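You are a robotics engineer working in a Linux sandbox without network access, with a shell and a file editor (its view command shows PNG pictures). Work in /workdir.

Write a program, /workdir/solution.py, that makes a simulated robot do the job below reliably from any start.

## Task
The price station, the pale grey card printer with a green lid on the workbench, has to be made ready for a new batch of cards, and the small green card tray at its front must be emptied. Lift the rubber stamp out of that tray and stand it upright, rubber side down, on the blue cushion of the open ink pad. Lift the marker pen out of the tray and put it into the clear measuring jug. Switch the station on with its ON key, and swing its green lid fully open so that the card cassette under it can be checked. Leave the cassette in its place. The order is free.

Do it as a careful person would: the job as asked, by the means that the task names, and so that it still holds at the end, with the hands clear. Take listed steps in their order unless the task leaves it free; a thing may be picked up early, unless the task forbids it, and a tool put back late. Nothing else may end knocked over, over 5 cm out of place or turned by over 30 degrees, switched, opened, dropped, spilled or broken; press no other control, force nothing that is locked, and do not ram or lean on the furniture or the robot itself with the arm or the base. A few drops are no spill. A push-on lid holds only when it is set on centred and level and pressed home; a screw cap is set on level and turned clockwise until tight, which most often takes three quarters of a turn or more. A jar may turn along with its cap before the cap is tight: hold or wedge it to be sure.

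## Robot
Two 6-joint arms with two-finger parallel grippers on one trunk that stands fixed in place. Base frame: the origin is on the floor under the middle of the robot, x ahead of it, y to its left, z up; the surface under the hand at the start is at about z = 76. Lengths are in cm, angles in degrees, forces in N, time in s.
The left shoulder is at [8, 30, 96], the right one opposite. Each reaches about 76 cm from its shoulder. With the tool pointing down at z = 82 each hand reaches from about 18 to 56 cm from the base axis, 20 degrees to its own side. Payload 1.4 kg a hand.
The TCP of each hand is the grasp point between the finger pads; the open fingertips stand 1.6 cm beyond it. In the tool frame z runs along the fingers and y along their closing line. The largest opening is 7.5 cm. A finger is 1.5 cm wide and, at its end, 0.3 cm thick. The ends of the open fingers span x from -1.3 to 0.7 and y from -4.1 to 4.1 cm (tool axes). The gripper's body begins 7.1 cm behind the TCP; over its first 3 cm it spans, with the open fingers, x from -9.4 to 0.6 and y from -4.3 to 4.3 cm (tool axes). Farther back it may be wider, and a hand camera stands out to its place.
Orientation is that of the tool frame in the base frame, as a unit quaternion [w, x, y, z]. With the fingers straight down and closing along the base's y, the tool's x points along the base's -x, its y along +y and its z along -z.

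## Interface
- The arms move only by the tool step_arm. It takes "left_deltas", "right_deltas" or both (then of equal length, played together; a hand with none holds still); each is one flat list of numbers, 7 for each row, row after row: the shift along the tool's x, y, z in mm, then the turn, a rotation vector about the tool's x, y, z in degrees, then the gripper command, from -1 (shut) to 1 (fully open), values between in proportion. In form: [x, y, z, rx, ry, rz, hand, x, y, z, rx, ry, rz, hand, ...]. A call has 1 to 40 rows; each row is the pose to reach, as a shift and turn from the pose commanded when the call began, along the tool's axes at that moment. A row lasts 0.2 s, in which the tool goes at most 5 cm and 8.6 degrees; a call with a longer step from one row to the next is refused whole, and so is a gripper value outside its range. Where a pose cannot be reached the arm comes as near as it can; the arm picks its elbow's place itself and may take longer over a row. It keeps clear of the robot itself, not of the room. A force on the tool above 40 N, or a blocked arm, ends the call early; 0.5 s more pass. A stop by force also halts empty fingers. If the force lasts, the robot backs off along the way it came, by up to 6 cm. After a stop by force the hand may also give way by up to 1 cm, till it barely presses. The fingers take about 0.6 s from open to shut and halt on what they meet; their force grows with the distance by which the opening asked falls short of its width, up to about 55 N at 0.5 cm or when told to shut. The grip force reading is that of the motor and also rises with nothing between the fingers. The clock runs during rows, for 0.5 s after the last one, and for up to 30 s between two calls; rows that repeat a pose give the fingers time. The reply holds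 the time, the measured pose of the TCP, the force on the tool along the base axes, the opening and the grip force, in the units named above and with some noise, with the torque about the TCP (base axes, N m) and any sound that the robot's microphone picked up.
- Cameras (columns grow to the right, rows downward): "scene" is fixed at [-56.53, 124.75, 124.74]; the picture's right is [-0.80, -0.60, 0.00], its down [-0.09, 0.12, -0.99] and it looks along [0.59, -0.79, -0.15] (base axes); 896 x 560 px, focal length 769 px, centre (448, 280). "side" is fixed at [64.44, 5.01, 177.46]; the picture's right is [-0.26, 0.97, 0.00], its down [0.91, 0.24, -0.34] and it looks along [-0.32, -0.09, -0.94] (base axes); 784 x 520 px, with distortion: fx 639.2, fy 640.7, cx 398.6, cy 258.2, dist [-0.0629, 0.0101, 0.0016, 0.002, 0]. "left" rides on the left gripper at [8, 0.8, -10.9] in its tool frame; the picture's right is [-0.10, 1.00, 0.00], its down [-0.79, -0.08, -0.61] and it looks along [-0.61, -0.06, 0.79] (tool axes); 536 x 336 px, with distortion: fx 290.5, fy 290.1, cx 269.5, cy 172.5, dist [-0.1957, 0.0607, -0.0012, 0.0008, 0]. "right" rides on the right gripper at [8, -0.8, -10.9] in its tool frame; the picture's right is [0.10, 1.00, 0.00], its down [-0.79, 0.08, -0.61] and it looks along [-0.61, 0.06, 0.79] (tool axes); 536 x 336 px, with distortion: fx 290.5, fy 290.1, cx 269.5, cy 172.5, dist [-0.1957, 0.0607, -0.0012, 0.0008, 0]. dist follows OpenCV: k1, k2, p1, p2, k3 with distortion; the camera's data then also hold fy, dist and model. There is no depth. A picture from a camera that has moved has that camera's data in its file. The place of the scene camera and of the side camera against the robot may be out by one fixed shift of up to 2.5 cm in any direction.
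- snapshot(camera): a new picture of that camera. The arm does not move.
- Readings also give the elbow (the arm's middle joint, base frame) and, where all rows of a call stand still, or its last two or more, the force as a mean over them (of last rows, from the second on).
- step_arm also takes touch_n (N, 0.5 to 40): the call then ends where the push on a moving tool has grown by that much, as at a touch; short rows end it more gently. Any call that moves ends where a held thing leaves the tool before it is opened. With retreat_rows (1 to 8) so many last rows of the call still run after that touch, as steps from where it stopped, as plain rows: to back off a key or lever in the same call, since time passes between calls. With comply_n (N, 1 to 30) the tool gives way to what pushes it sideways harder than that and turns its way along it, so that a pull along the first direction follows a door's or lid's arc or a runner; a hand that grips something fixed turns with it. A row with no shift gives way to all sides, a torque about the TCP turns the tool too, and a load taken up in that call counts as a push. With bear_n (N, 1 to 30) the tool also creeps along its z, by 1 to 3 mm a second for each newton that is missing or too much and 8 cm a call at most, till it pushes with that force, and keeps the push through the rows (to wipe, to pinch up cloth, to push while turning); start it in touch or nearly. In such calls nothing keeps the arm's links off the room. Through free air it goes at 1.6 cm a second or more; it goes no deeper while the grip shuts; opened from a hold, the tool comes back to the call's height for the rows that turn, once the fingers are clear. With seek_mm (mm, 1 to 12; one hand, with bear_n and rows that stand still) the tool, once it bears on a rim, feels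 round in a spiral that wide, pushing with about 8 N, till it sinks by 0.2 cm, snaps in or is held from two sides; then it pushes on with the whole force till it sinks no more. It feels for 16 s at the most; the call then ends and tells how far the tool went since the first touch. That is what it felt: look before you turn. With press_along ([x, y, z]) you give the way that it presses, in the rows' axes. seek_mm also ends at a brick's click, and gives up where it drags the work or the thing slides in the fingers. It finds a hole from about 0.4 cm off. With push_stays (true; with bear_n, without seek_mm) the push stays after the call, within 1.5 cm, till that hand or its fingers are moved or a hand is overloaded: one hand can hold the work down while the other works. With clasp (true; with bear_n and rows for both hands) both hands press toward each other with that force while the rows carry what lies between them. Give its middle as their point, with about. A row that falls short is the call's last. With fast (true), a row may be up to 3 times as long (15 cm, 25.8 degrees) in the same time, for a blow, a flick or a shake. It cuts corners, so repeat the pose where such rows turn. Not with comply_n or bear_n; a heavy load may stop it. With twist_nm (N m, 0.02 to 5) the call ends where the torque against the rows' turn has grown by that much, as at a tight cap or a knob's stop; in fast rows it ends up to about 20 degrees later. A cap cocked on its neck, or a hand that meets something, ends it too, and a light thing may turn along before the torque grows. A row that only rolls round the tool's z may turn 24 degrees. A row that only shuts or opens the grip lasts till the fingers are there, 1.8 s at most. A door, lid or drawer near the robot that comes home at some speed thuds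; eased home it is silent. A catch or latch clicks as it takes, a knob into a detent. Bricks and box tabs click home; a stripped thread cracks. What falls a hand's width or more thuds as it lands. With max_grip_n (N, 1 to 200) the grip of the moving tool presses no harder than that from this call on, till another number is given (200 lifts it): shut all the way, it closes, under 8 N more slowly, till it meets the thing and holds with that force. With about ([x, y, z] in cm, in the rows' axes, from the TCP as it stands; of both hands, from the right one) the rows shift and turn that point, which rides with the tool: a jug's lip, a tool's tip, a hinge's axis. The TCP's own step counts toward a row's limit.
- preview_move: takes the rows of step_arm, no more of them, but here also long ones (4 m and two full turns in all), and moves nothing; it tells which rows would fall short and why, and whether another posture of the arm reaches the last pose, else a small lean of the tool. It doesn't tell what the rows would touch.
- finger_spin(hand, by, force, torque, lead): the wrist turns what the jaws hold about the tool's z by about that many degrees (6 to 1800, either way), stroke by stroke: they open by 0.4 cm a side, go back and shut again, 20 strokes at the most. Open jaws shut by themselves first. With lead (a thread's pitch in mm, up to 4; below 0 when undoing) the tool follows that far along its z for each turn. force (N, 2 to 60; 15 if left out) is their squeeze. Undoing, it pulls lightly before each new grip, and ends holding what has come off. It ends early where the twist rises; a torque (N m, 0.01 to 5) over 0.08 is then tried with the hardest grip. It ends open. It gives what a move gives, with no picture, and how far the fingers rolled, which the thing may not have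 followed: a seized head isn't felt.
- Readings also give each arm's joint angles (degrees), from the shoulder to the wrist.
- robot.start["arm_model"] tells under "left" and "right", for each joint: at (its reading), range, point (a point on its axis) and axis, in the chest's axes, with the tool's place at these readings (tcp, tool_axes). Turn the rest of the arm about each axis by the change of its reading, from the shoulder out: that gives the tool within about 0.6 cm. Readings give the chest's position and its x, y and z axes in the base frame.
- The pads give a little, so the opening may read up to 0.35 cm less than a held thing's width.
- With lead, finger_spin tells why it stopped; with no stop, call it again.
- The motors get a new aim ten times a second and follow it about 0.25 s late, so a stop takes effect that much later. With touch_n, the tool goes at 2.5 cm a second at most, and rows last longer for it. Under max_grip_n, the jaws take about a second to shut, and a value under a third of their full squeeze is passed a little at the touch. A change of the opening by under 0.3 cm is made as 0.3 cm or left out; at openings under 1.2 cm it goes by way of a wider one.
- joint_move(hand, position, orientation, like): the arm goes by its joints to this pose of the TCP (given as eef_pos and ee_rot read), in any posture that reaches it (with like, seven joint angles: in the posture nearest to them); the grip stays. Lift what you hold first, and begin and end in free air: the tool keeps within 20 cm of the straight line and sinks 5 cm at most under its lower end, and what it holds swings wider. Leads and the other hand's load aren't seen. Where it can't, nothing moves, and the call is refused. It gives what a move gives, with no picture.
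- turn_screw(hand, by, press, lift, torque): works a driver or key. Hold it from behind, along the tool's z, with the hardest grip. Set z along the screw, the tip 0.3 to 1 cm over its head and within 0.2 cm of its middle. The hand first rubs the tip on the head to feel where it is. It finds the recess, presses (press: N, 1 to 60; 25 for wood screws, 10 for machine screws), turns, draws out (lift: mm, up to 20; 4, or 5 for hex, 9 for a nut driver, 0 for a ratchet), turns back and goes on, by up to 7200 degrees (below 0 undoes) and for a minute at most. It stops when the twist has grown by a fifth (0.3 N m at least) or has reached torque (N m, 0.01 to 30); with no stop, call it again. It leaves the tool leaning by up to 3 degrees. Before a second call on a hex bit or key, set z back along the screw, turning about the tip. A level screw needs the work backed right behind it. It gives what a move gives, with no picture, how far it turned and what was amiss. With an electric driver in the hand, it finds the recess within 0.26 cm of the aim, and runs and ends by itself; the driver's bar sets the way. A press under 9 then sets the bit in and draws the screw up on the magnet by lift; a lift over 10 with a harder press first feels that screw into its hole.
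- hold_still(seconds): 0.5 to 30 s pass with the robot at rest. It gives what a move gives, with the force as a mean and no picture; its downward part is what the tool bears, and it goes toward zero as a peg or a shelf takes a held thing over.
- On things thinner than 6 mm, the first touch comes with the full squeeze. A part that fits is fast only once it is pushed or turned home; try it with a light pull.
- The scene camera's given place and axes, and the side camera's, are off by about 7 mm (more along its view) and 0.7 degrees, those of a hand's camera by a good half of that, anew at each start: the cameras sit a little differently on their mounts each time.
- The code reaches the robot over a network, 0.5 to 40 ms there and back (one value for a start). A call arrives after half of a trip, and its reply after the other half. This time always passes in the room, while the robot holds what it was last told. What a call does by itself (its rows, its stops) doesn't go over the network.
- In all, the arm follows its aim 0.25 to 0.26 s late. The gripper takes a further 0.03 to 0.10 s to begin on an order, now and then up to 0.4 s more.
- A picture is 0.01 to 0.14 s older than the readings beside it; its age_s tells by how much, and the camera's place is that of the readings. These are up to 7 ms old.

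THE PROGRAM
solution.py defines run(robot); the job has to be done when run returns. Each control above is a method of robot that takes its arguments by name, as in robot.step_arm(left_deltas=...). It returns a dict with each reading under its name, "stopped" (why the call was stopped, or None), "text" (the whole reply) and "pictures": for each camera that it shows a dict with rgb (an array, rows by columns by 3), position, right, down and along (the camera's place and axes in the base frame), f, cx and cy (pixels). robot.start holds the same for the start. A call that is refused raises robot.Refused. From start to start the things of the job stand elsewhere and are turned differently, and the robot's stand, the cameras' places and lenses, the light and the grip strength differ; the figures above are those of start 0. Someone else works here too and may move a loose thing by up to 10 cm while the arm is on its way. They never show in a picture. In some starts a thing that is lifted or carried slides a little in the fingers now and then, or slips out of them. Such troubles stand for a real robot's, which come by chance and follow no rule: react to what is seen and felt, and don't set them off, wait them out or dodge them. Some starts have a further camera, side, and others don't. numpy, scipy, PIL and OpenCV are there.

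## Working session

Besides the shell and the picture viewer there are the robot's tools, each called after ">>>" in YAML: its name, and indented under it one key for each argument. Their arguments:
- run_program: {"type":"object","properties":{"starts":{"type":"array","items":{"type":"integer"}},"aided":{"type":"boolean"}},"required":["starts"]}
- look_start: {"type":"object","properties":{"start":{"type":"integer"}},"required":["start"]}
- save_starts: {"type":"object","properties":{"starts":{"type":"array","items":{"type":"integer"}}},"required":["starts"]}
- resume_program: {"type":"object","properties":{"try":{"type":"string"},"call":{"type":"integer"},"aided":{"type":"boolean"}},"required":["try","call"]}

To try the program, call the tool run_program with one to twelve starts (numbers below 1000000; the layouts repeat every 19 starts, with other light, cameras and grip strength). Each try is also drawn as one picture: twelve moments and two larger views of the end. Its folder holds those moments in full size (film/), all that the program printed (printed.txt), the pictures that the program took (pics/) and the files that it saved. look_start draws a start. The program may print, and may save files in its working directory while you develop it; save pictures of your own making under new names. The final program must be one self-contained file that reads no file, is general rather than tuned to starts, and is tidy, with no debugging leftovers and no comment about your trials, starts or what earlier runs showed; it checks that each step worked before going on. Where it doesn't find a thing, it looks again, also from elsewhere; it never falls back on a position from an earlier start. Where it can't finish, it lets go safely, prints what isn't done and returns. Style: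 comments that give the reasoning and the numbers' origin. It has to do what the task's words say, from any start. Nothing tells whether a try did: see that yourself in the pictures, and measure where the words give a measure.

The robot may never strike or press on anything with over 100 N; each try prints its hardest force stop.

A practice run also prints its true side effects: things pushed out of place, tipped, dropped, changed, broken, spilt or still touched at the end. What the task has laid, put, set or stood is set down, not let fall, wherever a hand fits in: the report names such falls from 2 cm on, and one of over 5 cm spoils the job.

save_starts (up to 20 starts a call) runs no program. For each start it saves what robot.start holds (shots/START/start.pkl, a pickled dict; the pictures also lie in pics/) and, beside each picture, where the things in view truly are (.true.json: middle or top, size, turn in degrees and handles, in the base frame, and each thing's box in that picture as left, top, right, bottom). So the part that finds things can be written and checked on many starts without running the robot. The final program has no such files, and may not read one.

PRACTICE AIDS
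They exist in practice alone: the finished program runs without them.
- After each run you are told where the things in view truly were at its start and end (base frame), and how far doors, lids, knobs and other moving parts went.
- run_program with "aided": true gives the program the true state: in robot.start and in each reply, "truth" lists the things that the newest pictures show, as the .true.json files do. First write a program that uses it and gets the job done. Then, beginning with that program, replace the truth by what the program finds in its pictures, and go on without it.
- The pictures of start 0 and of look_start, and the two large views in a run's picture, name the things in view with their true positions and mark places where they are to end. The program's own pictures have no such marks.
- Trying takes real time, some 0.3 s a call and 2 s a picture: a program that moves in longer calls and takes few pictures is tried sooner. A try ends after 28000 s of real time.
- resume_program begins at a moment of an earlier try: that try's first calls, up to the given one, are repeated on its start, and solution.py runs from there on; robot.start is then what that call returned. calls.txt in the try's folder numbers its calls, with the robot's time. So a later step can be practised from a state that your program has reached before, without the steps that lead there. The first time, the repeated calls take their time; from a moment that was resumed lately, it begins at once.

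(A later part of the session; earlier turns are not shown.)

```bash
cd /workdir; cat > summ.py <<'E'
import pickle,json,glob,sys
import numpy as np
def truth(s):
    T={}
    for f in glob.glob(f'shots/{s}/pics/*.true.json'):
        for t in json.load(open(f))['things']:
            T.setdefault(t['name'],t)
    return T
if __name__=='__main__':
  for s in (map(int,sys.argv[1:]) if len(sys.argv)>1 else range(19)):
    d=pickle.load(open(f'shots/{s}/start.pkl','rb'))
    T=truth(s)
    print('=====',s,list(d['pictures']), d['left_eef_pos'],d['right_eef_pos'],d['chest position'])
    for c in d['pictures']:
        p=d['pictures'][c]
        print('   ',c,p['position'],p['along'],p['f'],p['rgb'].shape,p.get('dist'))
    for n in ['price station','price station lid','price station power key','price station print key','rubber stamp','marker pen','measuring jug','ink pad','pad']:
        if n in T:
            t=T[n]; print('  ',n,{k:v for k,v in t.items() if k not in('name','box','moves','now')})
        else: print('  ',n,'MISSING')
    print('  others',[(n,T[n].get('centre')) for n in T if n not in ['price station','price station lid','price station power key','price station print key','rubber stamp','marker pen','measuring jug','ink pad','pad']])
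E
python3 summ.py 0 1 2 3 4 5 6 7 8 9
```

```text
===== 0 ['scene', 'right', 'left', 'side'] [39.72, 29.97, 88.56] [39.76, -29.93, 88.41] [-0.01, 0.01, 96.0]
    scene [-56.53 124.75 124.74] [ 0.5886 -0.7941 -0.1513] 769.3 (560, 896, 3) None
    right [ 31.75 -30.77  99.33] [ 0.6095  0.0626 -0.7903] 290.5 (336, 536, 3) [-0.1957  0.0607 -0.0012  0.0008  0.    ]
    left [31.69 30.77 99.45] [ 0.61   -0.0606 -0.7901] 290.5 (336, 536, 3) [-0.1957  0.0607 -0.0012  0.0008  0.    ]
    side [ 64.44   5.01 177.46] [-0.3243 -0.0871 -0.9419] 639.2 (520, 784, 3) [-0.0629  0.0101  0.0016  0.002   0.    ]
   price station {'centre': [59.3, -11.9, 85.2], 'size': [18.2, 27.4, 18.5], 'yaw': -90.0, 'tilt': 0, 'foot_top_z': [76.0, 94.5]}
   price station lid {'centre': [62.0, -12.0, 89.7], 'handles': [[57.2, -12.0, 90.3]], 'axis': [0.0, 1.0, 0.0], 'pivot': [66.8, -12.0, 89.7], 'shut_open': [0.0, 92.0]}
   price station power key {'centre': [55.2, -6.0, 88.6], 'handles': [[55.2, -6.0, 88.7]], 'axis': [0.0, 0.0, -1.0], 'shut_open': [0.0, 0.2]}
   price station print key {'centre': [55.2, -18.0, 88.6], 'handles': [[55.2, -18.0, 88.7]], 'axis': [0.0, 0.0, -1.0], 'shut_open': [0.0, 0.2]}
   rubber stamp {'centre': [49.0, -14.5, 82.3], 'size': [6.2, 3.2, 7.8], 'yaw': 0.0, 'tilt': 0, 'foot_top_z': [78.4, 86.2], 'handles': [[49.0, -14.5, 84.5]]}
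   marker pen {'centre': [46.0, -8.8, 79.3], 'size': [13.5, 2.0, 1.8], 'yaw': 0.0, 'tilt': 1, 'foot_top_z': [78.3, 80.3]}
   measuring jug {'centre': [53.5, 13.9, 83.2], 'size': [17.3, 12.0, 14.5], 'yaw': -77.0, 'tilt': 0, 'foot_top_z': [76.0, 90.5], 'handles': [[55.3, 6.0, 84.0]]}
   ink pad {'centre': [28.4, 8.1, 76.8], 'size': [11.0, 14.4, 1.6], 'yaw': 30.0, 'tilt': 0, 'foot_top_z': [76.0, 77.6]}
   pad {'top': [30.2, 5.0, 77.4], 'size': [9.6, 5.8], 'yaw': 30.0}
  others [('sponge', [52.0, 43.0, 77.6]), ('middle workbench drawer', [43.2, 37.0, 63.8]), ('returns card', [55.0, 55.0, 76.0]), ('right workbench drawer', [43.2, -3.5, 63.8]), ('price station plug', [77.8, -27.5, 84.8]), ('price station cord', [75.7, -23.1, 77.5]), ('kitchen scale tare button', [50.4, 65.5, 77.9])]
===== 1 ['scene', 'right', 'left', 'side'] [39.78, 30.02, 88.51] [39.4, -30.06, 88.42] [0.02, 0.01, 96.0]
    scene [-31.36  93.5  137.82] [ 0.6113 -0.7221 -0.3237] 769.3 (560, 896, 3) None
    right [ 31.55 -30.92  99.48] [ 0.5999  0.0646 -0.7975] 290.5 (336, 536, 3) [-0.1957  0.0607 -0.0012  0.0008  0.    ]
    left [31.74 30.77 99.41] [ 0.6123 -0.0592 -0.7884] 290.5 (336, 536, 3) [-0.1957  0.0607 -0.0012  0.0008  0.    ]
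    side [ 35.96  33.89 177.68] [ 0.0339 -0.282  -0.9588] 492.7 (520, 784, 3) [-0.0629  0.0101  0.0016  0.002   0.    ]
   price station {'centre': [59.3, -6.9, 85.2], 'size': [18.2, 27.4, 18.5], 'yaw': -90.0, 'tilt': 0, 'foot_top_z': [76.0, 94.5]}
   price station lid {'centre': [62.0, -7.0, 89.7], 'handles': [[57.2, -7.0, 90.3]], 'axis': [0.0, 1.0, 0.0], 'pivot': [66.8, -7.0, 89.7], 'shut_open': [0.0, 92.0]}
   price station power key {'centre': [55.2, -1.0, 88.6], 'handles': [[55.2, -1.0, 88.7]], 'axis': [0.0, 0.0, -1.0], 'shut_open': [0.0, 0.2]}
   price station print key {'centre': [55.2, -13.0, 88.6], 'handles': [[55.2, -13.0, 88.7]], 'axis': [0.0, 0.0, -1.0], 'shut_open': [0.0, 0.2]}
   rubber stamp {'centre': [49.0, -9.5, 82.3], 'size': [6.2, 3.2, 7.8], 'yaw': 0.0, 'tilt': 0, 'foot_top_z': [78.4, 86.2], 'handles': [[49.0, -9.5, 84.5]]}
   marker pen {'centre': [46.0, -3.8, 79.3], 'size': [13.5, 2.0, 1.8], 'yaw': 0.0, 'tilt': 1, 'foot_top_z': [78.3, 80.3]}
   measuring jug {'centre': [52.0, 33.0, 83.2], 'size': [17.3, 12.0, 14.5], 'yaw': 150.0, 'tilt': 0, 'foot_top_z': [76.0, 90.5], 'handles': [[45.1, 37.1, 84.0]]}
   ink pad {'centre': [28.6, 14.1, 76.8], 'size': [11.0, 14.4, 1.6], 'yaw': 72.0, 'tilt': 0, 'foot_top_z': [76.0, 77.6]}
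   pad {'top': [32.1, 13.0, 77.4], 'size': [9.6, 5.8], 'yaw': 72.0}
  others [('sponge', [52.0, 48.0, 77.6]), ('returns card', [55.0, 60.0, 76.0]), ('price station plug', [77.8, -22.5, 84.8]), ('price station cord', [75.7, -18.1, 77.5]), ('cleaning cloth', [78.9, 20.6, 76.1])]
===== 2 ['scene', 'right', 'left', 'side'] [30.78, 29.77, 88.53] [39.76, -30.31, 88.45] [-0.0, 0.01, 96.01]
    scene [ 79.91 111.34 122.1 ] [-0.3257 -0.9232 -0.2041] 769.3 (560, 896, 3) None
    right [ 31.73 -31.03  99.36] [ 0.6124  0.0521 -0.7888] 290.5 (336, 536, 3) [-0.1957  0.0607 -0.0012  0.0008  0.    ]
    left [22.65 30.7  99.38] [ 0.6168 -0.0699 -0.784 ] 290.5 (336, 536, 3) [-0.1957  0.0607 -0.0012  0.0008  0.    ]
    side [ 22.54  -5.37 182.86] [ 0.2263  0.1391 -0.9641] 629.4 (520, 784, 3) [-0.0629  0.0101  0.0016  0.002   0.    ]
   price station {'centre': [59.3, -11.9, 85.2], 'size': [18.2, 27.4, 18.5], 'yaw': -90.0, 'tilt': 0, 'foot_top_z': [76.0, 94.5]}
   price station lid {'centre': [62.0, -12.0, 89.7], 'handles': [[57.2, -12.0, 90.3]], 'axis': [0.0, 1.0, 0.0], 'pivot': [66.8, -12.0, 89.7], 'shut_open': [0.0, 92.0]}
   price station power key {'centre': [55.2, -6.0, 88.6], 'handles': [[55.2, -6.0, 88.7]], 'axis': [0.0, 0.0, -1.0], 'shut_open': [0.0, 0.2]}
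   price station print key {'centre': [55.2, -18.0, 88.6], 'handles': [[55.2, -18.0, 88.7]], 'axis': [0.0, 0.0, -1.0], 'shut_open': [0.0, 0.2]}
   rubber stamp {'centre': [49.0, -14.5, 82.3], 'size': [6.2, 3.2, 7.8], 'yaw': 0.0, 'tilt': 0, 'foot_top_z': [78.4, 86.2], 'handles': [[49.0, -14.5, 84.5]]}
   marker pen {'centre': [46.0, -8.8, 79.3], 'size': [13.5, 2.0, 1.8], 'yaw': 0.0, 'tilt': 1, 'foot_top_z': [78.3, 80.3]}
   measuring jug {'centre': [49.8, 27.3, 83.2], 'size': [17.3, 12.0, 14.5], 'yaw': 46.0, 'tilt': 0, 'foot_top_z': [76.0, 90.5], 'handles': [[55.4, 33.0, 84.0]]}
   ink pad {'centre': [27.1, 19.7, 76.8], 'size': [11.0, 14.4, 1.6], 'yaw': 139.0, 'tilt': 0, 'foot_top_z': [76.0, 77.6]}
   pad {'top': [29.5, 22.4, 77.4], 'size': [9.6, 5.8], 'yaw': 139.0}
  others [('sponge', [52.0, 43.0, 77.6]), ('returns card', [55.0, 55.0, 76.0]), ('price station plug', [77.8, -27.5, 84.8]), ('price station cord', [75.7, -23.1, 77.5]), ('kitchen scale tare button', [50.4, 65.5, 77.9])]
===== 3 ['scene', 'right', 'left', 'side'] [39.76, 30.3, 88.51] [39.83, -29.93, 88.42] [-0.0, 0.01, 96.01]
    scene [ 75.41  69.82 118.44] [-0.4231 -0.8856 -0.1917] 769.3 (560, 896, 3) None
    right [ 31.76 -30.78  99.33] [ 0.6124  0.0605 -0.7882] 290.5 (336, 536, 3) [-0.1957  0.0607 -0.0012  0.0008  0.    ]
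    left [31.74 30.94 99.42] [ 0.6105 -0.0473 -0.7906] 290.5 (336, 536, 3) [-0.1957  0.0607 -0.0012  0.0008  0.    ]
    side [ 37.     9.27 182.17] [ 0.0656 -0.0904 -0.9937] 404.6 (520, 784, 3) [-0.0629  0.0101  0.0016  0.002   0.    ]
   price station {'centre': [59.3, -11.9, 85.2], 'size': [18.2, 27.4, 18.5], 'yaw': -90.0, 'tilt': 0, 'foot_top_z': [76.0, 94.5]}
   price station lid {'centre': [62.0, -12.0, 89.7], 'handles': [[57.2, -12.0, 90.3]], 'axis': [0.0, 1.0, 0.0], 'pivot': [66.8, -12.0, 89.7], 'shut_open': [0.0, 92.0]}
   price station power key {'centre': [55.2, -6.0, 88.6], 'handles': [[55.2, -6.0, 88.7]], 'axis': [0.0, 0.0, -1.0], 'shut_open': [0.0, 0.2]}
   price station print key {'centre': [55.2, -18.0, 88.6], 'handles': [[55.2, -18.0, 88.7]], 'axis': [0.0, 0.0, -1.0], 'shut_open': [0.0, 0.2]}
   rubber stamp {'centre': [49.0, -14.5, 82.3], 'size': [6.2, 3.2, 7.8], 'yaw': 0.0, 'tilt': 0, 'foot_top_z': [78.4, 86.2], 'handles': [[49.0, -14.5, 84.5]]}
   marker pen {'centre': [46.0, -8.8, 79.3], 'size': [13.5, 2.0, 1.8], 'yaw': 0.0, 'tilt': 1, 'foot_top_z': [78.3, 80.3]}
   measuring jug {'centre': [42.4, 22.4, 83.2], 'size': [17.3, 12.0, 14.5], 'yaw': -11.0, 'tilt': 0, 'foot_top_z': [76.0, 90.5], 'handles': [[50.3, 20.8, 84.0]]}
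   ink pad {'centre': [30.4, -0.8, 76.8], 'size': [11.0, 14.4, 1.6], 'yaw': 6.0, 'tilt': 0, 'foot_top_z': [76.0, 77.6]}
   pad {'top': [30.8, -4.4, 77.4], 'size': [9.6, 5.8], 'yaw': 6.0}
  others [('sponge', [52.0, 43.0, 77.6]), ('card cassette', [63.0, -12.0, 87.5]), ('returns card', [55.0, 55.0, 76.0]), ('price station plug', [77.8, -27.5, 84.8]), ('kitchen scale tare button', [50.4, 65.5, 77.9]), ('price station cord', [75.7, -23.1, 77.5]), ('cleaning cloth', [78.9, 15.6, 76.1])]
===== 4 ['scene', 'right', 'left', 'side'] [39.52, 30.07, 88.89] [39.85, -29.9, 88.5] [-0.0, -0.0, 96.0]
    scene [ 85.49  68.98 121.78] [-0.5986 -0.7454 -0.2934] 679.6 (560, 896, 3) None
    right [ 31.79 -30.78  99.38] [ 0.6159  0.0665 -0.785 ] 290.5 (336, 536, 3) [-0.1957  0.0607 -0.0012  0.0008  0.    ]
    left [31.59 30.93 99.87] [ 0.605  -0.0678 -0.7934] 290.5 (336, 536, 3) [-0.1957  0.0607 -0.0012  0.0008  0.    ]
    side [ 26.54 -25.79 179.07] [ 0.1811  0.4422 -0.8784] 575.4 (520, 784, 3) [-0.0629  0.0101  0.0016  0.002   0.    ]
   price station {'centre': [59.3, -6.9, 85.2], 'size': [18.2, 27.4, 18.5], 'yaw': -90.0, 'tilt': 0, 'foot_top_z': [76.0, 94.5]}
   price station lid {'centre': [62.0, -7.0, 89.7], 'handles': [[57.2, -7.0, 90.3]], 'axis': [0.0, 1.0, 0.0], 'pivot': [66.8, -7.0, 89.7], 'shut_open': [0.0, 92.0]}
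   price station power key {'centre': [55.2, -1.0, 88.6], 'handles': [[55.2, -1.0, 88.7]], 'axis': [0.0, 0.0, -1.0], 'shut_open': [0.0, 0.2]}
   price station print key {'centre': [55.2, -13.0, 88.6], 'handles': [[55.2, -13.0, 88.7]], 'axis': [0.0, 0.0, -1.0], 'shut_open': [0.0, 0.2]}
   rubber stamp {'centre': [49.0, -9.5, 82.3], 'size': [6.2, 3.2, 7.8], 'yaw': 0.0, 'tilt': 0, 'foot_top_z': [78.4, 86.2], 'handles': [[49.0, -9.5, 84.5]]}
   marker pen {'centre': [46.0, -3.8, 79.3], 'size': [13.5, 2.0, 1.8], 'yaw': 0.0, 'tilt': 1, 'foot_top_z': [78.3, 80.3]}
   measuring jug {'centre': [53.7, 30.3, 83.2], 'size': [17.3, 12.0, 14.5], 'yaw': -4.0, 'tilt': 0, 'foot_top_z': [76.0, 90.5], 'handles': [[61.7, 29.7, 84.0]]}
   ink pad {'centre': [30.2, 30.6, 76.8], 'size': [11.0, 14.4, 1.6], 'yaw': 169.0, 'tilt': 0, 'foot_top_z': [76.0, 77.6]}
   pad {'top': [30.9, 34.2, 77.4], 'size': [9.6, 5.8], 'yaw': 169.0}
  others [('sponge', [52.0, 48.0, 77.6]), ('returns card', [55.0, 60.0, 76.0]), ('price station plug', [77.8, -22.5, 84.8]), ('price station cord', [75.7, -18.1, 77.5]), ('cleaning cloth', [78.9, 20.6, 76.1])]
===== 5 ['scene', 'right', 'left', 'side'] [39.78, 29.99, 88.57] [39.37, -30.1, 88.46] [0.01, -0.01, 95.99]
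    scene [ -8.4   67.49 122.43] [ 0.5376 -0.7851 -0.3076] 688.7 (560, 896, 3) None
    right [ 31.46 -30.94  99.45] [ 0.5976  0.0662 -0.799 ] 290.5 (336, 536, 3) [-0.1957  0.0607 -0.0012  0.0008  0.    ]
    left [31.76 30.79 99.47] [ 0.6114 -0.0602 -0.7891] 290.5 (336, 536, 3) [-0.1957  0.0607 -0.0012  0.0008  0.    ]
    side [ 25.15  -5.12 184.75] [ 0.2149  0.0531 -0.9752] 514.8 (520, 784, 3) [-0.0629  0.0101  0.0016  0.002   0.    ]
   price station {'centre': [64.3, -16.9, 85.2], 'size': [18.2, 27.4, 18.5], 'yaw': -90.0, 'tilt': 0, 'foot_top_z': [76.0, 94.5]}
   price station lid {'centre': [67.0, -17.0, 89.7], 'handles': [[62.2, -17.0, 90.3]], 'axis': [0.0, 1.0, 0.0], 'pivot': [71.8, -17.0, 89.7], 'shut_open': [0.0, 92.0]}
   price station power key {'centre': [60.2, -11.0, 88.6], 'handles': [[60.2, -11.0, 88.7]], 'axis': [0.0, 0.0, -1.0], 'shut_open': [0.0, 0.2]}
   price station print key {'centre': [60.2, -23.0, 88.6], 'handles': [[60.2, -23.0, 88.7]], 'axis': [0.0, 0.0, -1.0], 'shut_open': [0.0, 0.2]}
   rubber stamp {'centre': [54.0, -19.5, 82.3], 'size': [6.2, 3.2, 7.8], 'yaw': 0.0, 'tilt': 0, 'foot_top_z': [78.4, 86.2], 'handles': [[54.0, -19.5, 84.5]]}
   marker pen {'centre': [51.0, -13.8, 79.3], 'size': [13.5, 2.0, 1.8], 'yaw': 0.0, 'tilt': 1, 'foot_top_z': [78.3, 80.3]}
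   measuring jug {'centre': [58.3, 12.9, 83.2], 'size': [17.3, 12.0, 14.5], 'yaw': -25.0, 'tilt': 0, 'foot_top_z': [76.0, 90.5], 'handles': [[65.6, 9.4, 84.0]]}
   ink pad {'centre': [34.6, 14.1, 76.8], 'size': [11.0, 14.4, 1.6], 'yaw': -75.0, 'tilt': 0, 'foot_top_z': [76.0, 77.6]}
   pad {'top': [31.1, 13.1, 77.4], 'size': [9.6, 5.8], 'yaw': -75.0}
  others [('sponge', [57.0, 38.0, 77.6]), ('returns card', [60.0, 50.0, 76.0]), ('right workbench drawer', [48.2, -8.5, 63.8]), ('kitchen scale tare button', [55.4, 60.5, 77.9]), ('price station plug', [82.8, -32.5, 84.8]), ('price station cord', [80.7, -28.1, 77.5]), ('kitchen scale', [64.0, 66.0, 76.9])]
===== 6 ['scene', 'right', 'left', 'side'] [39.32, 30.05, 89.02] [39.75, -30.26, 88.44] [0.01, 0.0, 96.0]
    scene [ 79.75 -69.12 115.98] [-0.4866  0.856  -0.1747] 687.9 (560, 896, 3) None
    right [ 31.72 -30.96  99.35] [ 0.612   0.0554 -0.7889] 290.5 (336, 536, 3) [-0.1957  0.0607 -0.0012  0.0008  0.    ]
    left [ 31.5   30.92 100.07] [ 0.5957 -0.0656 -0.8006] 290.5 (336, 536, 3) [-0.1957  0.0607 -0.0012  0.0008  0.    ]
    side [ 23.18  -0.36 181.69] [ 0.2313  0.0048 -0.9729] 488.6 (520, 784, 3) [-0.0629  0.0101  0.0016  0.002   0.    ]
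   price station {'centre': [59.3, -16.9, 85.2], 'size': [18.2, 27.4, 18.5], 'yaw': -90.0, 'tilt': 0, 'foot_top_z': [76.0, 94.5]}
   price station lid {'centre': [62.0, -17.0, 89.7], 'handles': [[57.2, -17.0, 90.3]], 'axis': [0.0, 1.0, 0.0], 'pivot': [66.8, -17.0, 89.7], 'shut_open': [0.0, 92.0]}
   price station power key {'centre': [55.2, -11.0, 88.6], 'handles': [[55.2, -11.0, 88.7]], 'axis': [0.0, 0.0, -1.0], 'shut_open': [0.0, 0.2]}
   price station print key {'centre': [55.2, -23.0, 88.6], 'handles': [[55.2, -23.0, 88.7]], 'axis': [0.0, 0.0, -1.0], 'shut_open': [0.0, 0.2]}
   rubber stamp {'centre': [49.0, -19.5, 82.3], 'size': [6.2, 3.2, 7.8], 'yaw': 0.0, 'tilt': 0, 'foot_top_z': [78.4, 86.2], 'handles': [[49.0, -19.5, 84.5]]}
   marker pen {'centre': [46.0, -13.8, 79.3], 'size': [13.5, 2.0, 1.8], 'yaw': 0.0, 'tilt': 1, 'foot_top_z': [78.3, 80.3]}
   measuring jug {'centre': [50.1, 7.7, 83.2], 'size': [17.3, 12.0, 14.5], 'yaw': 1.0, 'tilt': 0, 'foot_top_z': [76.0, 90.5], 'handles': [[58.1, 7.8, 84.0]]}
   ink pad {'centre': [30.4, -6.2, 76.8], 'size': [11.0, 14.4, 1.6], 'yaw': 92.0, 'tilt': 0, 'foot_top_z': [76.0, 77.6]}
   pad {'top': [34.0, -6.1, 77.4], 'size': [9.6, 5.8], 'yaw': 92.0}
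  others [('sponge', [52.0, 38.0, 77.6]), ('card cassette', [63.0, -17.0, 87.5]), ('returns card', [55.0, 50.0, 76.0]), ('kitchen scale tare button', [50.4, 60.5, 77.9]), ('price station plug', [77.8, -32.5, 84.8]), ('price station cord', [75.7, -28.1, 77.5]), ('kitchen scale', [59.0, 66.0, 76.9])]
===== 7 ['scene', 'right', 'left', 'side'] [39.87, 29.8, 88.49] [39.77, -30.21, 88.45] [0.01, -0.0, 96.0]
    scene [ -1.17  70.1  130.02] [ 0.5036 -0.7591 -0.4125] 595.0 (560, 896, 3) None
    right [ 31.72 -30.93  99.35] [ 0.6104  0.0543 -0.7902] 290.5 (336, 536, 3) [-0.1957  0.0607 -0.0012  0.0008  0.    ]
    left [31.78 30.7  99.33] [ 0.6131 -0.0708 -0.7868] 290.5 (336, 536, 3) [-0.1957  0.0607 -0.0012  0.0008  0.    ]
    side [ 45.21  -4.78 182.18] [-0.0405  0.1457 -0.9885] 543.0 (520, 784, 3) [-0.0629  0.0101  0.0016  0.002   0.    ]
   price station {'centre': [59.3, -11.9, 85.2], 'size': [18.2, 27.4, 18.5], 'yaw': -90.0, 'tilt': 0, 'foot_top_z': [76.0, 94.5]}
   price station lid {'centre': [62.0, -12.0, 89.7], 'handles': [[57.2, -12.0, 90.3]], 'axis': [0.0, 1.0, 0.0], 'pivot': [66.8, -12.0, 89.7], 'shut_open': [0.0, 92.0]}
   price station power key {'centre': [55.2, -6.0, 88.6], 'handles': [[55.2, -6.0, 88.7]], 'axis': [0.0, 0.0, -1.0], 'shut_open': [0.0, 0.2]}
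   price station print key {'centre': [55.2, -18.0, 88.6], 'handles': [[55.2, -18.0, 88.7]], 'axis': [0.0, 0.0, -1.0], 'shut_open': [0.0, 0.2]}
   rubber stamp {'centre': [49.0, -14.5, 82.3], 'size': [6.2, 3.2, 7.8], 'yaw': 0.0, 'tilt': 0, 'foot_top_z': [78.4, 86.2], 'handles': [[49.0, -14.5, 84.5]]}
   marker pen {'centre': [46.0, -8.8, 79.3], 'size': [13.5, 2.0, 1.8], 'yaw': 0.0, 'tilt': 1, 'foot_top_z': [78.3, 80.3]}
   measuring jug {'centre': [51.8, 30.5, 83.2], 'size': [17.3, 12.0, 14.5], 'yaw': 6.0, 'tilt': 0, 'foot_top_z': [76.0, 90.5], 'handles': [[59.7, 31.3, 84.0]]}
   ink pad {'centre': [31.1, 25.9, 76.8], 'size': [11.0, 14.4, 1.6], 'yaw': 31.0, 'tilt': 0, 'foot_top_z': [76.0, 77.6]}
   pad {'top': [33.0, 22.8, 77.4], 'size': [9.6, 5.8], 'yaw': 31.0}
  others [('sponge', [52.0, 43.0, 77.6]), ('returns card', [55.0, 55.0, 76.0]), ('price station plug', [77.8, -27.5, 84.8]), ('price station cord', [75.7, -23.1, 77.5]), ('kitchen scale tare button', [50.4, 65.5, 77.9]), ('cleaning cloth', [78.9, 15.6, 76.1])]
===== 8 ['scene', 'right', 'left', 'side'] [39.66, 29.99, 88.43] [39.71, -30.27, 88.39] [-0.02, -0.01, 96.01]
    scene [  51.28 -115.32  119.18] [-0.0588  0.9865 -0.1531] 769.3 (560, 896, 3) None
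    right [ 31.72 -30.98  99.28] [ 0.612   0.0557 -0.7889] 290.5 (336, 536, 3) [-0.1957  0.0607 -0.0012  0.0008  0.    ]
    left [31.67 30.75 99.37] [ 0.6096 -0.0577 -0.7906] 290.5 (336, 536, 3) [-0.1957  0.0607 -0.0012  0.0008  0.    ]
    side [ 11.9   14.13 178.57] [ 0.368  -0.1139 -0.9228] 413.9 (520, 784, 3) [-0.0629  0.0101  0.0016  0.002   0.    ]
   price station {'centre': [64.3, -11.9, 85.2], 'size': [18.2, 27.4, 18.5], 'yaw': -90.0, 'tilt': 0, 'foot_top_z': [76.0, 94.5]}
   price station lid {'centre': [67.0, -12.0, 89.7], 'handles': [[62.2, -12.0, 90.3]], 'axis': [0.0, 1.0, 0.0], 'pivot': [71.8, -12.0, 89.7], 'shut_open': [0.0, 92.0]}
   price station power key {'centre': [60.2, -6.0, 88.6], 'handles': [[60.2, -6.0, 88.7]], 'axis': [0.0, 0.0, -1.0], 'shut_open': [0.0, 0.2]}
   price station print key {'centre': [60.2, -18.0, 88.6], 'handles': [[60.2, -18.0, 88.7]], 'axis': [0.0, 0.0, -1.0], 'shut_open': [0.0, 0.2]}
   rubber stamp {'centre': [54.0, -14.5, 82.3], 'size': [6.2, 3.2, 7.8], 'yaw': 0.0, 'tilt': 0, 'foot_top_z': [78.4, 86.2], 'handles': [[54.0, -14.5, 84.5]]}
   marker pen {'centre': [51.0, -8.8, 79.3], 'size': [13.5, 2.0, 1.8], 'yaw': 0.0, 'tilt': 1, 'foot_top_z': [78.3, 80.3]}
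   measuring jug {'centre': [64.0, 23.5, 83.2], 'size': [17.3, 12.0, 14.5], 'yaw': 87.0, 'tilt': 0, 'foot_top_z': [76.0, 90.5], 'handles': [[64.4, 31.5, 84.0]]}
   ink pad {'centre': [34.8, 17.0, 76.8], 'size': [11.0, 14.4, 1.6], 'yaw': -136.0, 'tilt': 0, 'foot_top_z': [76.0, 77.6]}
   pad {'top': [32.3, 19.6, 77.4], 'size': [9.6, 5.8], 'yaw': -136.0}
  others [('sponge', [57.0, 43.0, 77.6]), ('returns card', [60.0, 55.0, 76.0]), ('kitchen scale tare button', [55.4, 65.5, 77.9]), ('price station plug', [82.8, -27.5, 84.8]), ('price station cord', [80.7, -23.1, 77.5])]
===== 9 ['scene', 'right', 'left', 'side'] [39.67, 29.94, 88.49] [39.49, -29.96, 88.43] [-0.01, -0.01, 96.01]
    scene [ 83.16 -65.75 121.85] [-0.4998  0.8236 -0.2682] 722.3 (560, 896, 3) None
    right [ 31.58 -30.73  99.45] [ 0.6013  0.0604 -0.7967] 290.5 (336, 536, 3) [-0.1957  0.0607 -0.0012  0.0008  0.    ]
    left [31.68 30.72 99.41] [ 0.6097 -0.0599 -0.7904] 290.5 (336, 536, 3) [-0.1957  0.0607 -0.0012  0.0008  0.    ]
    side [ 16.95 -22.19 179.48] [ 0.2658  0.302  -0.9155] 600.3 (520, 784, 3) [-0.0629  0.0101  0.0016  0.002   0.    ]
   price station {'centre': [59.3, -16.9, 85.2], 'size': [18.2, 27.4, 18.5], 'yaw': -90.0, 'tilt': 0, 'foot_top_z': [76.0, 94.5]}
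   price station lid {'centre': [62.0, -17.0, 89.7], 'handles': [[57.2, -17.0, 90.3]], 'axis': [0.0, 1.0, 0.0], 'pivot': [66.8, -17.0, 89.7], 'shut_open': [0.0, 92.0]}
   price station power key {'centre': [55.2, -11.0, 88.6], 'handles': [[55.2, -11.0, 88.7]], 'axis': [0.0, 0.0, -1.0], 'shut_open': [0.0, 0.2]}
   price station print key {'centre': [55.2, -23.0, 88.6], 'handles': [[55.2, -23.0, 88.7]], 'axis': [0.0, 0.0, -1.0], 'shut_open': [0.0, 0.2]}
   rubber stamp {'centre': [49.0, -19.5, 82.3], 'size': [6.2, 3.2, 7.8], 'yaw': 0.0, 'tilt': 0, 'foot_top_z': [78.4, 86.2], 'handles': [[49.0, -19.5, 84.5]]}
   marker pen {'centre': [46.0, -13.8, 79.3], 'size': [13.5, 2.0, 1.8], 'yaw': 0.0, 'tilt': 1, 'foot_top_z': [78.3, 80.3]}
   measuring jug {'centre': [52.8, 11.6, 83.2], 'size': [17.3, 12.0, 14.5], 'yaw': -2.0, 'tilt': 0, 'foot_top_z': [76.0, 90.5], 'handles': [[60.8, 11.4, 84.0]]}
   ink pad {'centre': [29.9, 21.4, 76.8], 'size': [11.0, 14.4, 1.6], 'yaw': -180.0, 'tilt': 0, 'foot_top_z': [76.0, 77.6]}
   pad {'top': [29.9, 25.0, 77.4], 'size': [9.6, 5.8], 'yaw': -180.0}
  others [('sponge', [52.0, 38.0, 77.6]), ('returns card', [55.0, 50.0, 76.0]), ('kitchen scale tare button', [50.4, 60.5, 77.9]), ('price station plug', [77.8, -32.5, 84.8]), ('price station cord', [75.7, -28.1, 77.5]), ('kitchen scale', [59.0, 66.0, 76.9])]
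```

```bash
cd /workdir; python3 summ.py 10 11 12 13 14 15 16 17 18 | grep -v others
```

```text
===== 10 ['scene', 'right', 'left', 'side'] [39.74, 29.95, 88.51] [39.4, -29.92, 88.43] [0.02, -0.0, 96.01]
    scene [ 91.22  57.27 125.8 ] [-0.6232 -0.7071 -0.3342] 708.7 (560, 896, 3) None
    right [ 31.55 -30.7   99.47] [ 0.5957  0.0597 -0.8009] 290.5 (336, 536, 3) [-0.1957  0.0607 -0.0012  0.0008  0.    ]
    left [31.74 30.75 99.4 ] [ 0.608  -0.0617 -0.7916] 290.5 (336, 536, 3) [-0.1957  0.0607 -0.0012  0.0008  0.    ]
    side [ 20.88   3.67 179.81] [ 0.2793 -0.0359 -0.9595] 465.5 (520, 784, 3) [-0.0629  0.0101  0.0016  0.002   0.    ]
   price station {'centre': [59.3, -16.9, 85.2], 'size': [18.2, 27.4, 18.5], 'yaw': -90.0, 'tilt': 0, 'foot_top_z': [76.0, 94.5]}
   price station lid {'centre': [62.0, -17.0, 89.7], 'handles': [[57.2, -17.0, 90.3]], 'axis': [0.0, 1.0, 0.0], 'pivot': [66.8, -17.0, 89.7], 'shut_open': [0.0, 92.0]}
   price station power key {'centre': [55.2, -11.0, 88.6], 'handles': [[55.2, -11.0, 88.7]], 'axis': [0.0, 0.0, -1.0], 'shut_open': [0.0, 0.2]}
   price station print key {'centre': [55.2, -23.0, 88.6], 'handles': [[55.2, -23.0, 88.7]], 'axis': [0.0, 0.0, -1.0], 'shut_open': [0.0, 0.2]}
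   rubber stamp {'centre': [49.0, -19.5, 82.3], 'size': [6.2, 3.2, 7.8], 'yaw': 0.0, 'tilt': 0, 'foot_top_z': [78.4, 86.2], 'handles': [[49.0, -19.5, 84.5]]}
   marker pen {'centre': [46.0, -13.8, 79.3], 'size': [13.5, 2.0, 1.8], 'yaw': 0.0, 'tilt': 1, 'foot_top_z': [78.3, 80.3]}
   measuring jug {'centre': [53.8, 19.0, 83.2], 'size': [17.3, 12.0, 14.5], 'yaw': -67.0, 'tilt': 0, 'foot_top_z': [76.0, 90.5], 'handles': [[56.9, 11.5, 84.0]]}
   ink pad {'centre': [33.8, 19.0, 76.8], 'size': [11.0, 14.4, 1.6], 'yaw': 98.0, 'tilt': 0, 'foot_top_z': [76.0, 77.6]}
   pad {'top': [37.4, 19.5, 77.4], 'size': [9.6, 5.8], 'yaw': 98.0}
===== 11 ['scene', 'right', 'left', 'side'] [39.82, 30.02, 88.68] [39.43, -30.05, 88.51] [-0.01, -0.02, 96.01]
    scene [ 76.48  63.68 128.95] [-0.4917 -0.8079 -0.325 ] 769.3 (560, 896, 3) None
    right [ 31.57 -30.81  99.5 ] [ 0.5994  0.0608 -0.7981] 290.5 (336, 536, 3) [-0.1957  0.0607 -0.0012  0.0008  0.    ]
    left [31.8  30.76 99.5 ] [ 0.6113 -0.0576 -0.7893] 290.5 (336, 536, 3) [-0.1957  0.0607 -0.0012  0.0008  0.    ]
    side [ 27.11  14.95 181.38] [ 0.1286 -0.2496 -0.9598] 532.5 (520, 784, 3) [-0.0629  0.0101  0.0016  0.002   0.    ]
   price station {'centre': [54.3, -16.9, 85.2], 'size': [18.2, 27.4, 18.5], 'yaw': -90.0, 'tilt': 0, 'foot_top_z': [76.0, 94.5]}
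   price station lid {'centre': [57.0, -17.0, 89.7], 'handles': [[52.2, -17.0, 90.3]], 'axis': [0.0, 1.0, 0.0], 'pivot': [61.8, -17.0, 89.7], 'shut_open': [0.0, 92.0]}
   price station power key {'centre': [50.2, -11.0, 88.6], 'handles': [[50.2, -11.0, 88.7]], 'axis': [0.0, 0.0, -1.0], 'shut_open': [0.0, 0.2]}
   price station print key {'centre': [50.2, -23.0, 88.6], 'handles': [[50.2, -23.0, 88.7]], 'axis': [0.0, 0.0, -1.0], 'shut_open': [0.0, 0.2]}
   rubber stamp {'centre': [44.0, -19.5, 82.3], 'size': [6.2, 3.2, 7.8], 'yaw': 0.0, 'tilt': 0, 'foot_top_z': [78.4, 86.2], 'handles': [[44.0, -19.5, 84.5]]}
   marker pen {'centre': [41.0, -13.8, 79.3], 'size': [13.5, 2.0, 1.8], 'yaw': 0.0, 'tilt': 1, 'foot_top_z': [78.3, 80.3]}
   measuring jug {'centre': [51.5, 5.2, 83.2], 'size': [17.3, 12.0, 14.5], 'yaw': -112.0, 'tilt': 0, 'foot_top_z': [76.0, 90.5], 'handles': [[48.5, -2.2, 84.0]]}
   ink pad {'centre': [27.4, 2.4, 76.8], 'size': [11.0, 14.4, 1.6], 'yaw': 150.0, 'tilt': 0, 'foot_top_z': [76.0, 77.6]}
   pad {'top': [29.2, 5.5, 77.4], 'size': [9.6, 5.8], 'yaw': 150.0}
===== 12 ['scene', 'right', 'left', 'side'] [39.43, 29.93, 88.59] [39.94, -29.99, 88.41] [-0.01, -0.01, 95.98]
    scene [  76.78 -139.9   158.95] [-0.2142  0.9041 -0.3697] 769.3 (560, 896, 3) None
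    right [ 31.82 -30.79  99.28] [ 0.6136  0.0608 -0.7873] 290.5 (336, 536, 3) [-0.1957  0.0607 -0.0012  0.0008  0.    ]
    left [31.56 30.75 99.6 ] [ 0.5984 -0.061  -0.7989] 290.5 (336, 536, 3) [-0.1957  0.0607 -0.0012  0.0008  0.    ]
    side [ 21.11  13.84 180.16] [ 0.2768 -0.17   -0.9458] 470.8 (520, 784, 3) [-0.0629  0.0101  0.0016  0.002   0.    ]
   price station {'centre': [59.3, -11.9, 85.2], 'size': [18.2, 27.4, 18.5], 'yaw': -90.0, 'tilt': 0, 'foot_top_z': [76.0, 94.5]}
   price station lid {'centre': [62.0, -12.0, 89.7], 'handles': [[57.2, -12.0, 90.3]], 'axis': [0.0, 1.0, 0.0], 'pivot': [66.8, -12.0, 89.7], 'shut_open': [0.0, 92.0]}
   price station power key {'centre': [55.2, -6.0, 88.6], 'handles': [[55.2, -6.0, 88.7]], 'axis': [0.0, 0.0, -1.0], 'shut_open': [0.0, 0.2]}
   price station print key {'centre': [55.2, -18.0, 88.6], 'handles': [[55.2, -18.0, 88.7]], 'axis': [0.0, 0.0, -1.0], 'shut_open': [0.0, 0.2]}
   rubber stamp {'centre': [49.0, -14.5, 82.3], 'size': [6.2, 3.2, 7.8], 'yaw': 0.0, 'tilt': 0, 'foot_top_z': [78.4, 86.2], 'handles': [[49.0, -14.5, 84.5]]}
   marker pen {'centre': [46.0, -8.8, 79.3], 'size': [13.5, 2.0, 1.8], 'yaw': 0.0, 'tilt': 1, 'foot_top_z': [78.3, 80.3]}
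   measuring jug {'centre': [54.2, 12.9, 83.2], 'size': [17.3, 12.0, 14.5], 'yaw': -82.0, 'tilt': 0, 'foot_top_z': [76.0, 90.5], 'handles': [[55.4, 4.9, 84.0]]}
   ink pad {'centre': [28.1, -4.3, 76.8], 'size': [11.0, 14.4, 1.6], 'yaw': 142.0, 'tilt': 0, 'foot_top_z': [76.0, 77.6]}
   pad {'top': [30.3, -1.4, 77.4], 'size': [9.6, 5.8], 'yaw': 142.0}
===== 13 ['scene', 'right', 'left', 'side'] [39.69, 29.73, 88.47] [39.64, -30.16, 88.38] [0.0, 0.01, 96.01]
    scene [ 92.3  107.36 147.51] [-0.4355 -0.7922 -0.4275] 769.3 (560, 896, 3) None
    right [ 31.67 -30.92  99.33] [ 0.608   0.0586 -0.7919] 290.5 (336, 536, 3) [-0.1957  0.0607 -0.0012  0.0008  0.    ]
    left [31.68 30.63 99.37] [ 0.6089 -0.0713 -0.7901] 290.5 (336, 536, 3) [-0.1957  0.0607 -0.0012  0.0008  0.    ]
    side [ 16.94  -9.12 182.45] [ 0.2911  0.1943 -0.9367] 580.2 (520, 784, 3) [-0.0629  0.0101  0.0016  0.002   0.    ]
   price station {'centre': [64.3, -16.9, 85.2], 'size': [18.2, 27.4, 18.5], 'yaw': -90.0, 'tilt': 0, 'foot_top_z': [76.0, 94.5]}
   price station lid {'centre': [67.0, -17.0, 89.7], 'handles': [[62.2, -17.0, 90.3]], 'axis': [0.0, 1.0, 0.0], 'pivot': [71.8, -17.0, 89.7], 'shut_open': [0.0, 92.0]}
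   price station power key {'centre': [60.2, -11.0, 88.6], 'handles': [[60.2, -11.0, 88.7]], 'axis': [0.0, 0.0, -1.0], 'shut_open': [0.0, 0.2]}
   price station print key {'centre': [60.2, -23.0, 88.6], 'handles': [[60.2, -23.0, 88.7]], 'axis': [0.0, 0.0, -1.0], 'shut_open': [0.0, 0.2]}
   rubber stamp {'centre': [54.0, -19.5, 82.3], 'size': [6.2, 3.2, 7.8], 'yaw': 0.0, 'tilt': 0, 'foot_top_z': [78.4, 86.2], 'handles': [[54.0, -19.5, 84.5]]}
   marker pen {'centre': [51.0, -13.8, 79.3], 'size': [13.5, 2.0, 1.8], 'yaw': 0.0, 'tilt': 1, 'foot_top_z': [78.3, 80.3]}
   measuring jug {'centre': [53.0, 16.0, 83.2], 'size': [17.3, 12.0, 14.5], 'yaw': 151.0, 'tilt': 0, 'foot_top_z': [76.0, 90.5], 'handles': [[46.0, 20.0, 84.0]]}
   ink pad {'centre': [38.8, 36.1, 76.8], 'size': [11.0, 14.4, 1.6], 'yaw': -171.0, 'tilt': 0, 'foot_top_z': [76.0, 77.6]}
   pad {'top': [38.3, 39.7, 77.4], 'size': [9.6, 5.8], 'yaw': -171.0}
===== 14 ['scene', 'right', 'left', 'side'] [39.72, 30.28, 88.57] [39.7, -29.97, 88.44] [-0.01, -0.0, 96.0]
    scene [ 73.98 112.43 133.11] [-0.3533 -0.8835 -0.3076] 769.3 (560, 896, 3) None
    right [ 31.66 -30.76  99.38] [ 0.6096  0.0585 -0.7906] 290.5 (336, 536, 3) [-0.1957  0.0607 -0.0012  0.0008  0.    ]
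    left [31.68 30.98 99.48] [ 0.6123 -0.0558 -0.7886] 290.5 (336, 536, 3) [-0.1957  0.0607 -0.0012  0.0008  0.    ]
    side [ 36.75 -18.   183.8 ] [ 0.0604  0.2818 -0.9576] 606.9 (520, 784, 3) [-0.0629  0.0101  0.0016  0.002   0.    ]
   price station {'centre': [59.3, -16.9, 85.2], 'size': [18.2, 27.4, 18.5], 'yaw': -90.0, 'tilt': 0, 'foot_top_z': [76.0, 94.5]}
   price station lid {'centre': [62.0, -17.0, 89.7], 'handles': [[57.2, -17.0, 90.3]], 'axis': [0.0, 1.0, 0.0], 'pivot': [66.8, -17.0, 89.7], 'shut_open': [0.0, 92.0]}
   price station power key {'centre': [55.2, -11.0, 88.6], 'handles': [[55.2, -11.0, 88.7]], 'axis': [0.0, 0.0, -1.0], 'shut_open': [0.0, 0.2]}
   price station print key {'centre': [55.2, -23.0, 88.6], 'handles': [[55.2, -23.0, 88.7]], 'axis': [0.0, 0.0, -1.0], 'shut_open': [0.0, 0.2]}
   rubber stamp {'centre': [49.0, -19.5, 82.3], 'size': [6.2, 3.2, 7.8], 'yaw': 0.0, 'tilt': 0, 'foot_top_z': [78.4, 86.2], 'handles': [[49.0, -19.5, 84.5]]}
   marker pen {'centre': [46.0, -13.8, 79.3], 'size': [13.5, 2.0, 1.8], 'yaw': 0.0, 'tilt': 1, 'foot_top_z': [78.3, 80.3]}
   measuring jug {'centre': [52.9, 22.3, 83.2], 'size': [17.3, 12.0, 14.5], 'yaw': 157.0, 'tilt': 0, 'foot_top_z': [76.0, 90.5], 'handles': [[45.4, 25.4, 84.0]]}
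   ink pad {'centre': [26.9, 27.9, 76.8], 'size': [11.0, 14.4, 1.6], 'yaw': 151.0, 'tilt': 0, 'foot_top_z': [76.0, 77.6]}
   pad {'top': [28.6, 31.1, 77.4], 'size': [9.6, 5.8], 'yaw': 151.0}
===== 15 ['scene', 'right', 'left', 'side'] [39.78, 30.04, 88.49] [39.39, -29.89, 88.42] [-0.01, 0.0, 95.99]
    scene [ 86.24 -55.41 133.56] [-0.5353  0.7347 -0.4167] 758.4 (560, 896, 3) None
    right [ 31.55 -30.76  99.46] [ 0.5968  0.0616 -0.8   ] 290.5 (336, 536, 3) [-0.1957  0.0607 -0.0012  0.0008  0.    ]
    left [31.71 30.82 99.36] [ 0.6112 -0.0599 -0.7892] 290.5 (336, 536, 3) [-0.1957  0.0607 -0.0012  0.0008  0.    ]
    side [ 15.02 -14.12 177.82] [ 0.3319  0.2267 -0.9157] 649.0 (520, 784, 3) [-0.0629  0.0101  0.0016  0.002   0.    ]
   price station {'centre': [59.3, -11.9, 85.2], 'size': [18.2, 27.4, 18.5], 'yaw': -90.0, 'tilt': 0, 'foot_top_z': [76.0, 94.5]}
   price station lid {'centre': [62.0, -12.0, 89.7], 'handles': [[57.2, -12.0, 90.3]], 'axis': [0.0, 1.0, 0.0], 'pivot': [66.8, -12.0, 89.7], 'shut_open': [0.0, 92.0]}
   price station power key {'centre': [55.2, -6.0, 88.6], 'handles': [[55.2, -6.0, 88.7]], 'axis': [0.0, 0.0, -1.0], 'shut_open': [0.0, 0.2]}
   price station print key {'centre': [55.2, -18.0, 88.6], 'handles': [[55.2, -18.0, 88.7]], 'axis': [0.0, 0.0, -1.0], 'shut_open': [0.0, 0.2]}
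   rubber stamp {'centre': [49.0, -14.5, 82.3], 'size': [6.2, 3.2, 7.8], 'yaw': 0.0, 'tilt': 0, 'foot_top_z': [78.4, 86.2], 'handles': [[49.0, -14.5, 84.5]]}
   marker pen {'centre': [46.0, -8.8, 79.3], 'size': [13.5, 2.0, 1.8], 'yaw': 0.0, 'tilt': 1, 'foot_top_z': [78.3, 80.3]}
   measuring jug {'centre': [54.3, 14.1, 83.2], 'size': [17.3, 12.0, 14.5], 'yaw': -7.0, 'tilt': 0, 'foot_top_z': [76.0, 90.5], 'handles': [[62.3, 13.1, 84.0]]}
   ink pad {'centre': [28.8, 16.1, 76.8], 'size': [11.0, 14.4, 1.6], 'yaw': 72.0, 'tilt': 0, 'foot_top_z': [76.0, 77.6]}
   pad {'top': [32.2, 15.0, 77.4], 'size': [9.6, 5.8], 'yaw': 72.0}
===== 16 ['scene', 'right', 'left', 'side'] [39.38, 30.06, 88.79] [39.69, -30.02, 88.44] [-0.0, 0.01, 96.01]
    scene [ 88.8  -53.21 132.84] [-0.5582  0.7233 -0.4065] 744.6 (560, 896, 3) None
    right [ 31.73 -30.79  99.37] [ 0.6082  0.0608 -0.7914] 290.5 (336, 536, 3) [-0.1957  0.0607 -0.0012  0.0008  0.    ]
    left [31.49 30.79 99.82] [ 0.5973 -0.0542 -0.8002] 290.5 (336, 536, 3) [-0.1957  0.0607 -0.0012  0.0008  0.    ]
    side [ 25.71   6.41 179.98] [ 0.2048 -0.0242 -0.9785] 448.5 (520, 784, 3) [-0.0629  0.0101  0.0016  0.002   0.    ]
   price station {'centre': [59.3, -11.9, 85.2], 'size': [18.2, 27.4, 18.5], 'yaw': -90.0, 'tilt': 0, 'foot_top_z': [76.0, 94.5]}
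   price station lid {'centre': [62.0, -12.0, 89.7], 'handles': [[57.2, -12.0, 90.3]], 'axis': [0.0, 1.0, 0.0], 'pivot': [66.8, -12.0, 89.7], 'shut_open': [0.0, 92.0]}
   price station power key {'centre': [55.2, -6.0, 88.6], 'handles': [[55.2, -6.0, 88.7]], 'axis': [0.0, 0.0, -1.0], 'shut_open': [0.0, 0.2]}
   price station print key {'centre': [55.2, -18.0, 88.6], 'handles': [[55.2, -18.0, 88.7]], 'axis': [0.0, 0.0, -1.0], 'shut_open': [0.0, 0.2]}
   rubber stamp {'centre': [49.0, -14.5, 82.3], 'size': [6.2, 3.2, 7.8], 'yaw': 0.0, 'tilt': 0, 'foot_top_z': [78.4, 86.2], 'handles': [[49.0, -14.5, 84.5]]}
   marker pen {'centre': [46.0, -8.8, 79.3], 'size': [13.5, 2.0, 1.8], 'yaw': 0.0, 'tilt': 1, 'foot_top_z': [78.3, 80.3]}
   measuring jug {'centre': [54.7, 22.6, 83.2], 'size': [17.3, 12.0, 14.5], 'yaw': -167.0, 'tilt': 0, 'foot_top_z': [76.0, 90.5], 'handles': [[46.9, 20.7, 84.0]]}
   ink pad {'centre': [34.6, 19.0, 76.8], 'size': [11.0, 14.4, 1.6], 'yaw': 176.0, 'tilt': 0, 'foot_top_z': [76.0, 77.6]}
   pad {'top': [34.8, 22.6, 77.4], 'size': [9.6, 5.8], 'yaw': 176.0}
===== 17 ['scene', 'right', 'left', 'side'] [39.38, 30.07, 89.21] [39.71, -29.96, 88.47] [0.02, 0.02, 96.02]
    scene [ -1.12  66.51 133.53] [ 0.3822 -0.8179 -0.4302] 640.5 (560, 896, 3) None
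    right [ 31.66 -30.83  99.37] [ 0.6095  0.0678 -0.7899] 290.5 (336, 536, 3) [-0.1957  0.0607 -0.0012  0.0008  0.    ]
    left [ 31.54  30.93 100.22] [ 0.5981 -0.063  -0.7989] 290.5 (336, 536, 3) [-0.1957  0.0607 -0.0012  0.0008  0.    ]
    side [ 23.25   7.82 181.76] [ 0.1833 -0.0778 -0.98  ] 419.9 (520, 784, 3) [-0.0629  0.0101  0.0016  0.002   0.    ]
   price station {'centre': [59.3, -6.9, 85.2], 'size': [18.2, 27.4, 18.5], 'yaw': -90.0, 'tilt': 0, 'foot_top_z': [76.0, 94.5]}
   price station lid {'centre': [62.0, -7.0, 89.7], 'handles': [[57.2, -7.0, 90.3]], 'axis': [0.0, 1.0, 0.0], 'pivot': [66.8, -7.0, 89.7], 'shut_open': [0.0, 92.0]}
   price station power key {'centre': [55.2, -1.0, 88.6], 'handles': [[55.2, -1.0, 88.7]], 'axis': [0.0, 0.0, -1.0], 'shut_open': [0.0, 0.2]}
   price station print key {'centre': [55.2, -13.0, 88.6], 'handles': [[55.2, -13.0, 88.7]], 'axis': [0.0, 0.0, -1.0], 'shut_open': [0.0, 0.2]}
   rubber stamp {'centre': [49.0, -9.5, 82.3], 'size': [6.2, 3.2, 7.8], 'yaw': 0.0, 'tilt': 0, 'foot_top_z': [78.4, 86.2], 'handles': [[49.0, -9.5, 84.5]]}
   marker pen {'centre': [46.0, -3.8, 79.3], 'size': [13.5, 2.0, 1.8], 'yaw': 0.0, 'tilt': 1, 'foot_top_z': [78.3, 80.3]}
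   measuring jug {'centre': [45.9, 13.6, 83.2], 'size': [17.3, 12.0, 14.5], 'yaw': -18.0, 'tilt': 0, 'foot_top_z': [76.0, 90.5], 'handles': [[53.5, 11.1, 84.0]]}
   ink pad {'centre': [26.6, 16.5, 76.8], 'size': [11.0, 14.4, 1.6], 'yaw': 8.0, 'tilt': 0, 'foot_top_z': [76.0, 77.6]}
   pad {'top': [27.1, 12.9, 77.4], 'size': [9.6, 5.8], 'yaw': 8.0}
===== 18 ['scene', 'right', 'left', 'side'] [39.63, 30.01, 88.66] [39.81, -30.09, 88.44] [0.01, -0.01, 96.01]
    scene [ 68.01  73.97 114.62] [-0.478  -0.8584 -0.1861] 714.0 (560, 896, 3) None
    right [ 31.74 -30.94  99.33] [ 0.6132  0.0638 -0.7873] 290.5 (336, 536, 3) [-0.1957  0.0607 -0.0012  0.0008  0.    ]
    left [31.65 30.8  99.6 ] [ 0.6072 -0.0607 -0.7923] 290.5 (336, 536, 3) [-0.1957  0.0607 -0.0012  0.0008  0.    ]
    side [  7.99  10.7  182.15] [ 0.2903 -0.0915 -0.9526] 402.9 (520, 784, 3) [-0.0629  0.0101  0.0016  0.002   0.    ]
   price station {'centre': [54.3, -16.9, 85.2], 'size': [18.2, 27.4, 18.5], 'yaw': -90.0, 'tilt': 0, 'foot_top_z': [76.0, 94.5]}
   price station lid {'centre': [57.0, -17.0, 89.7], 'handles': [[52.2, -17.0, 90.3]], 'axis': [0.0, 1.0, 0.0], 'pivot': [61.8, -17.0, 89.7], 'shut_open': [0.0, 92.0]}
   price station power key {'centre': [50.2, -11.0, 88.6], 'handles': [[50.2, -11.0, 88.7]], 'axis': [0.0, 0.0, -1.0], 'shut_open': [0.0, 0.2]}
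   price station print key {'centre': [50.2, -23.0, 88.6], 'handles': [[50.2, -23.0, 88.7]], 'axis': [0.0, 0.0, -1.0], 'shut_open': [0.0, 0.2]}
   rubber stamp {'centre': [44.0, -19.5, 82.3], 'size': [6.2, 3.2, 7.8], 'yaw': 0.0, 'tilt': 0, 'foot_top_z': [78.4, 86.2], 'handles': [[44.0, -19.5, 84.5]]}
   marker pen {'centre': [41.0, -13.8, 79.3], 'size': [13.5, 2.0, 1.8], 'yaw': 0.0, 'tilt': 1, 'foot_top_z': [78.3, 80.3]}
   measuring jug {'centre': [51.9, 6.3, 83.2], 'size': [17.3, 12.0, 14.5], 'yaw': 108.0, 'tilt': 0, 'foot_top_z': [76.0, 90.5], 'handles': [[49.4, 13.9, 84.0]]}
   ink pad {'centre': [23.7, 17.3, 76.8], 'size': [11.0, 14.4, 1.6], 'yaw': -153.0, 'tilt': 0, 'foot_top_z': [76.0, 77.6]}
   pad {'top': [22.0, 20.5, 77.4], 'size': [9.6, 5.8], 'yaw': -153.0}
```

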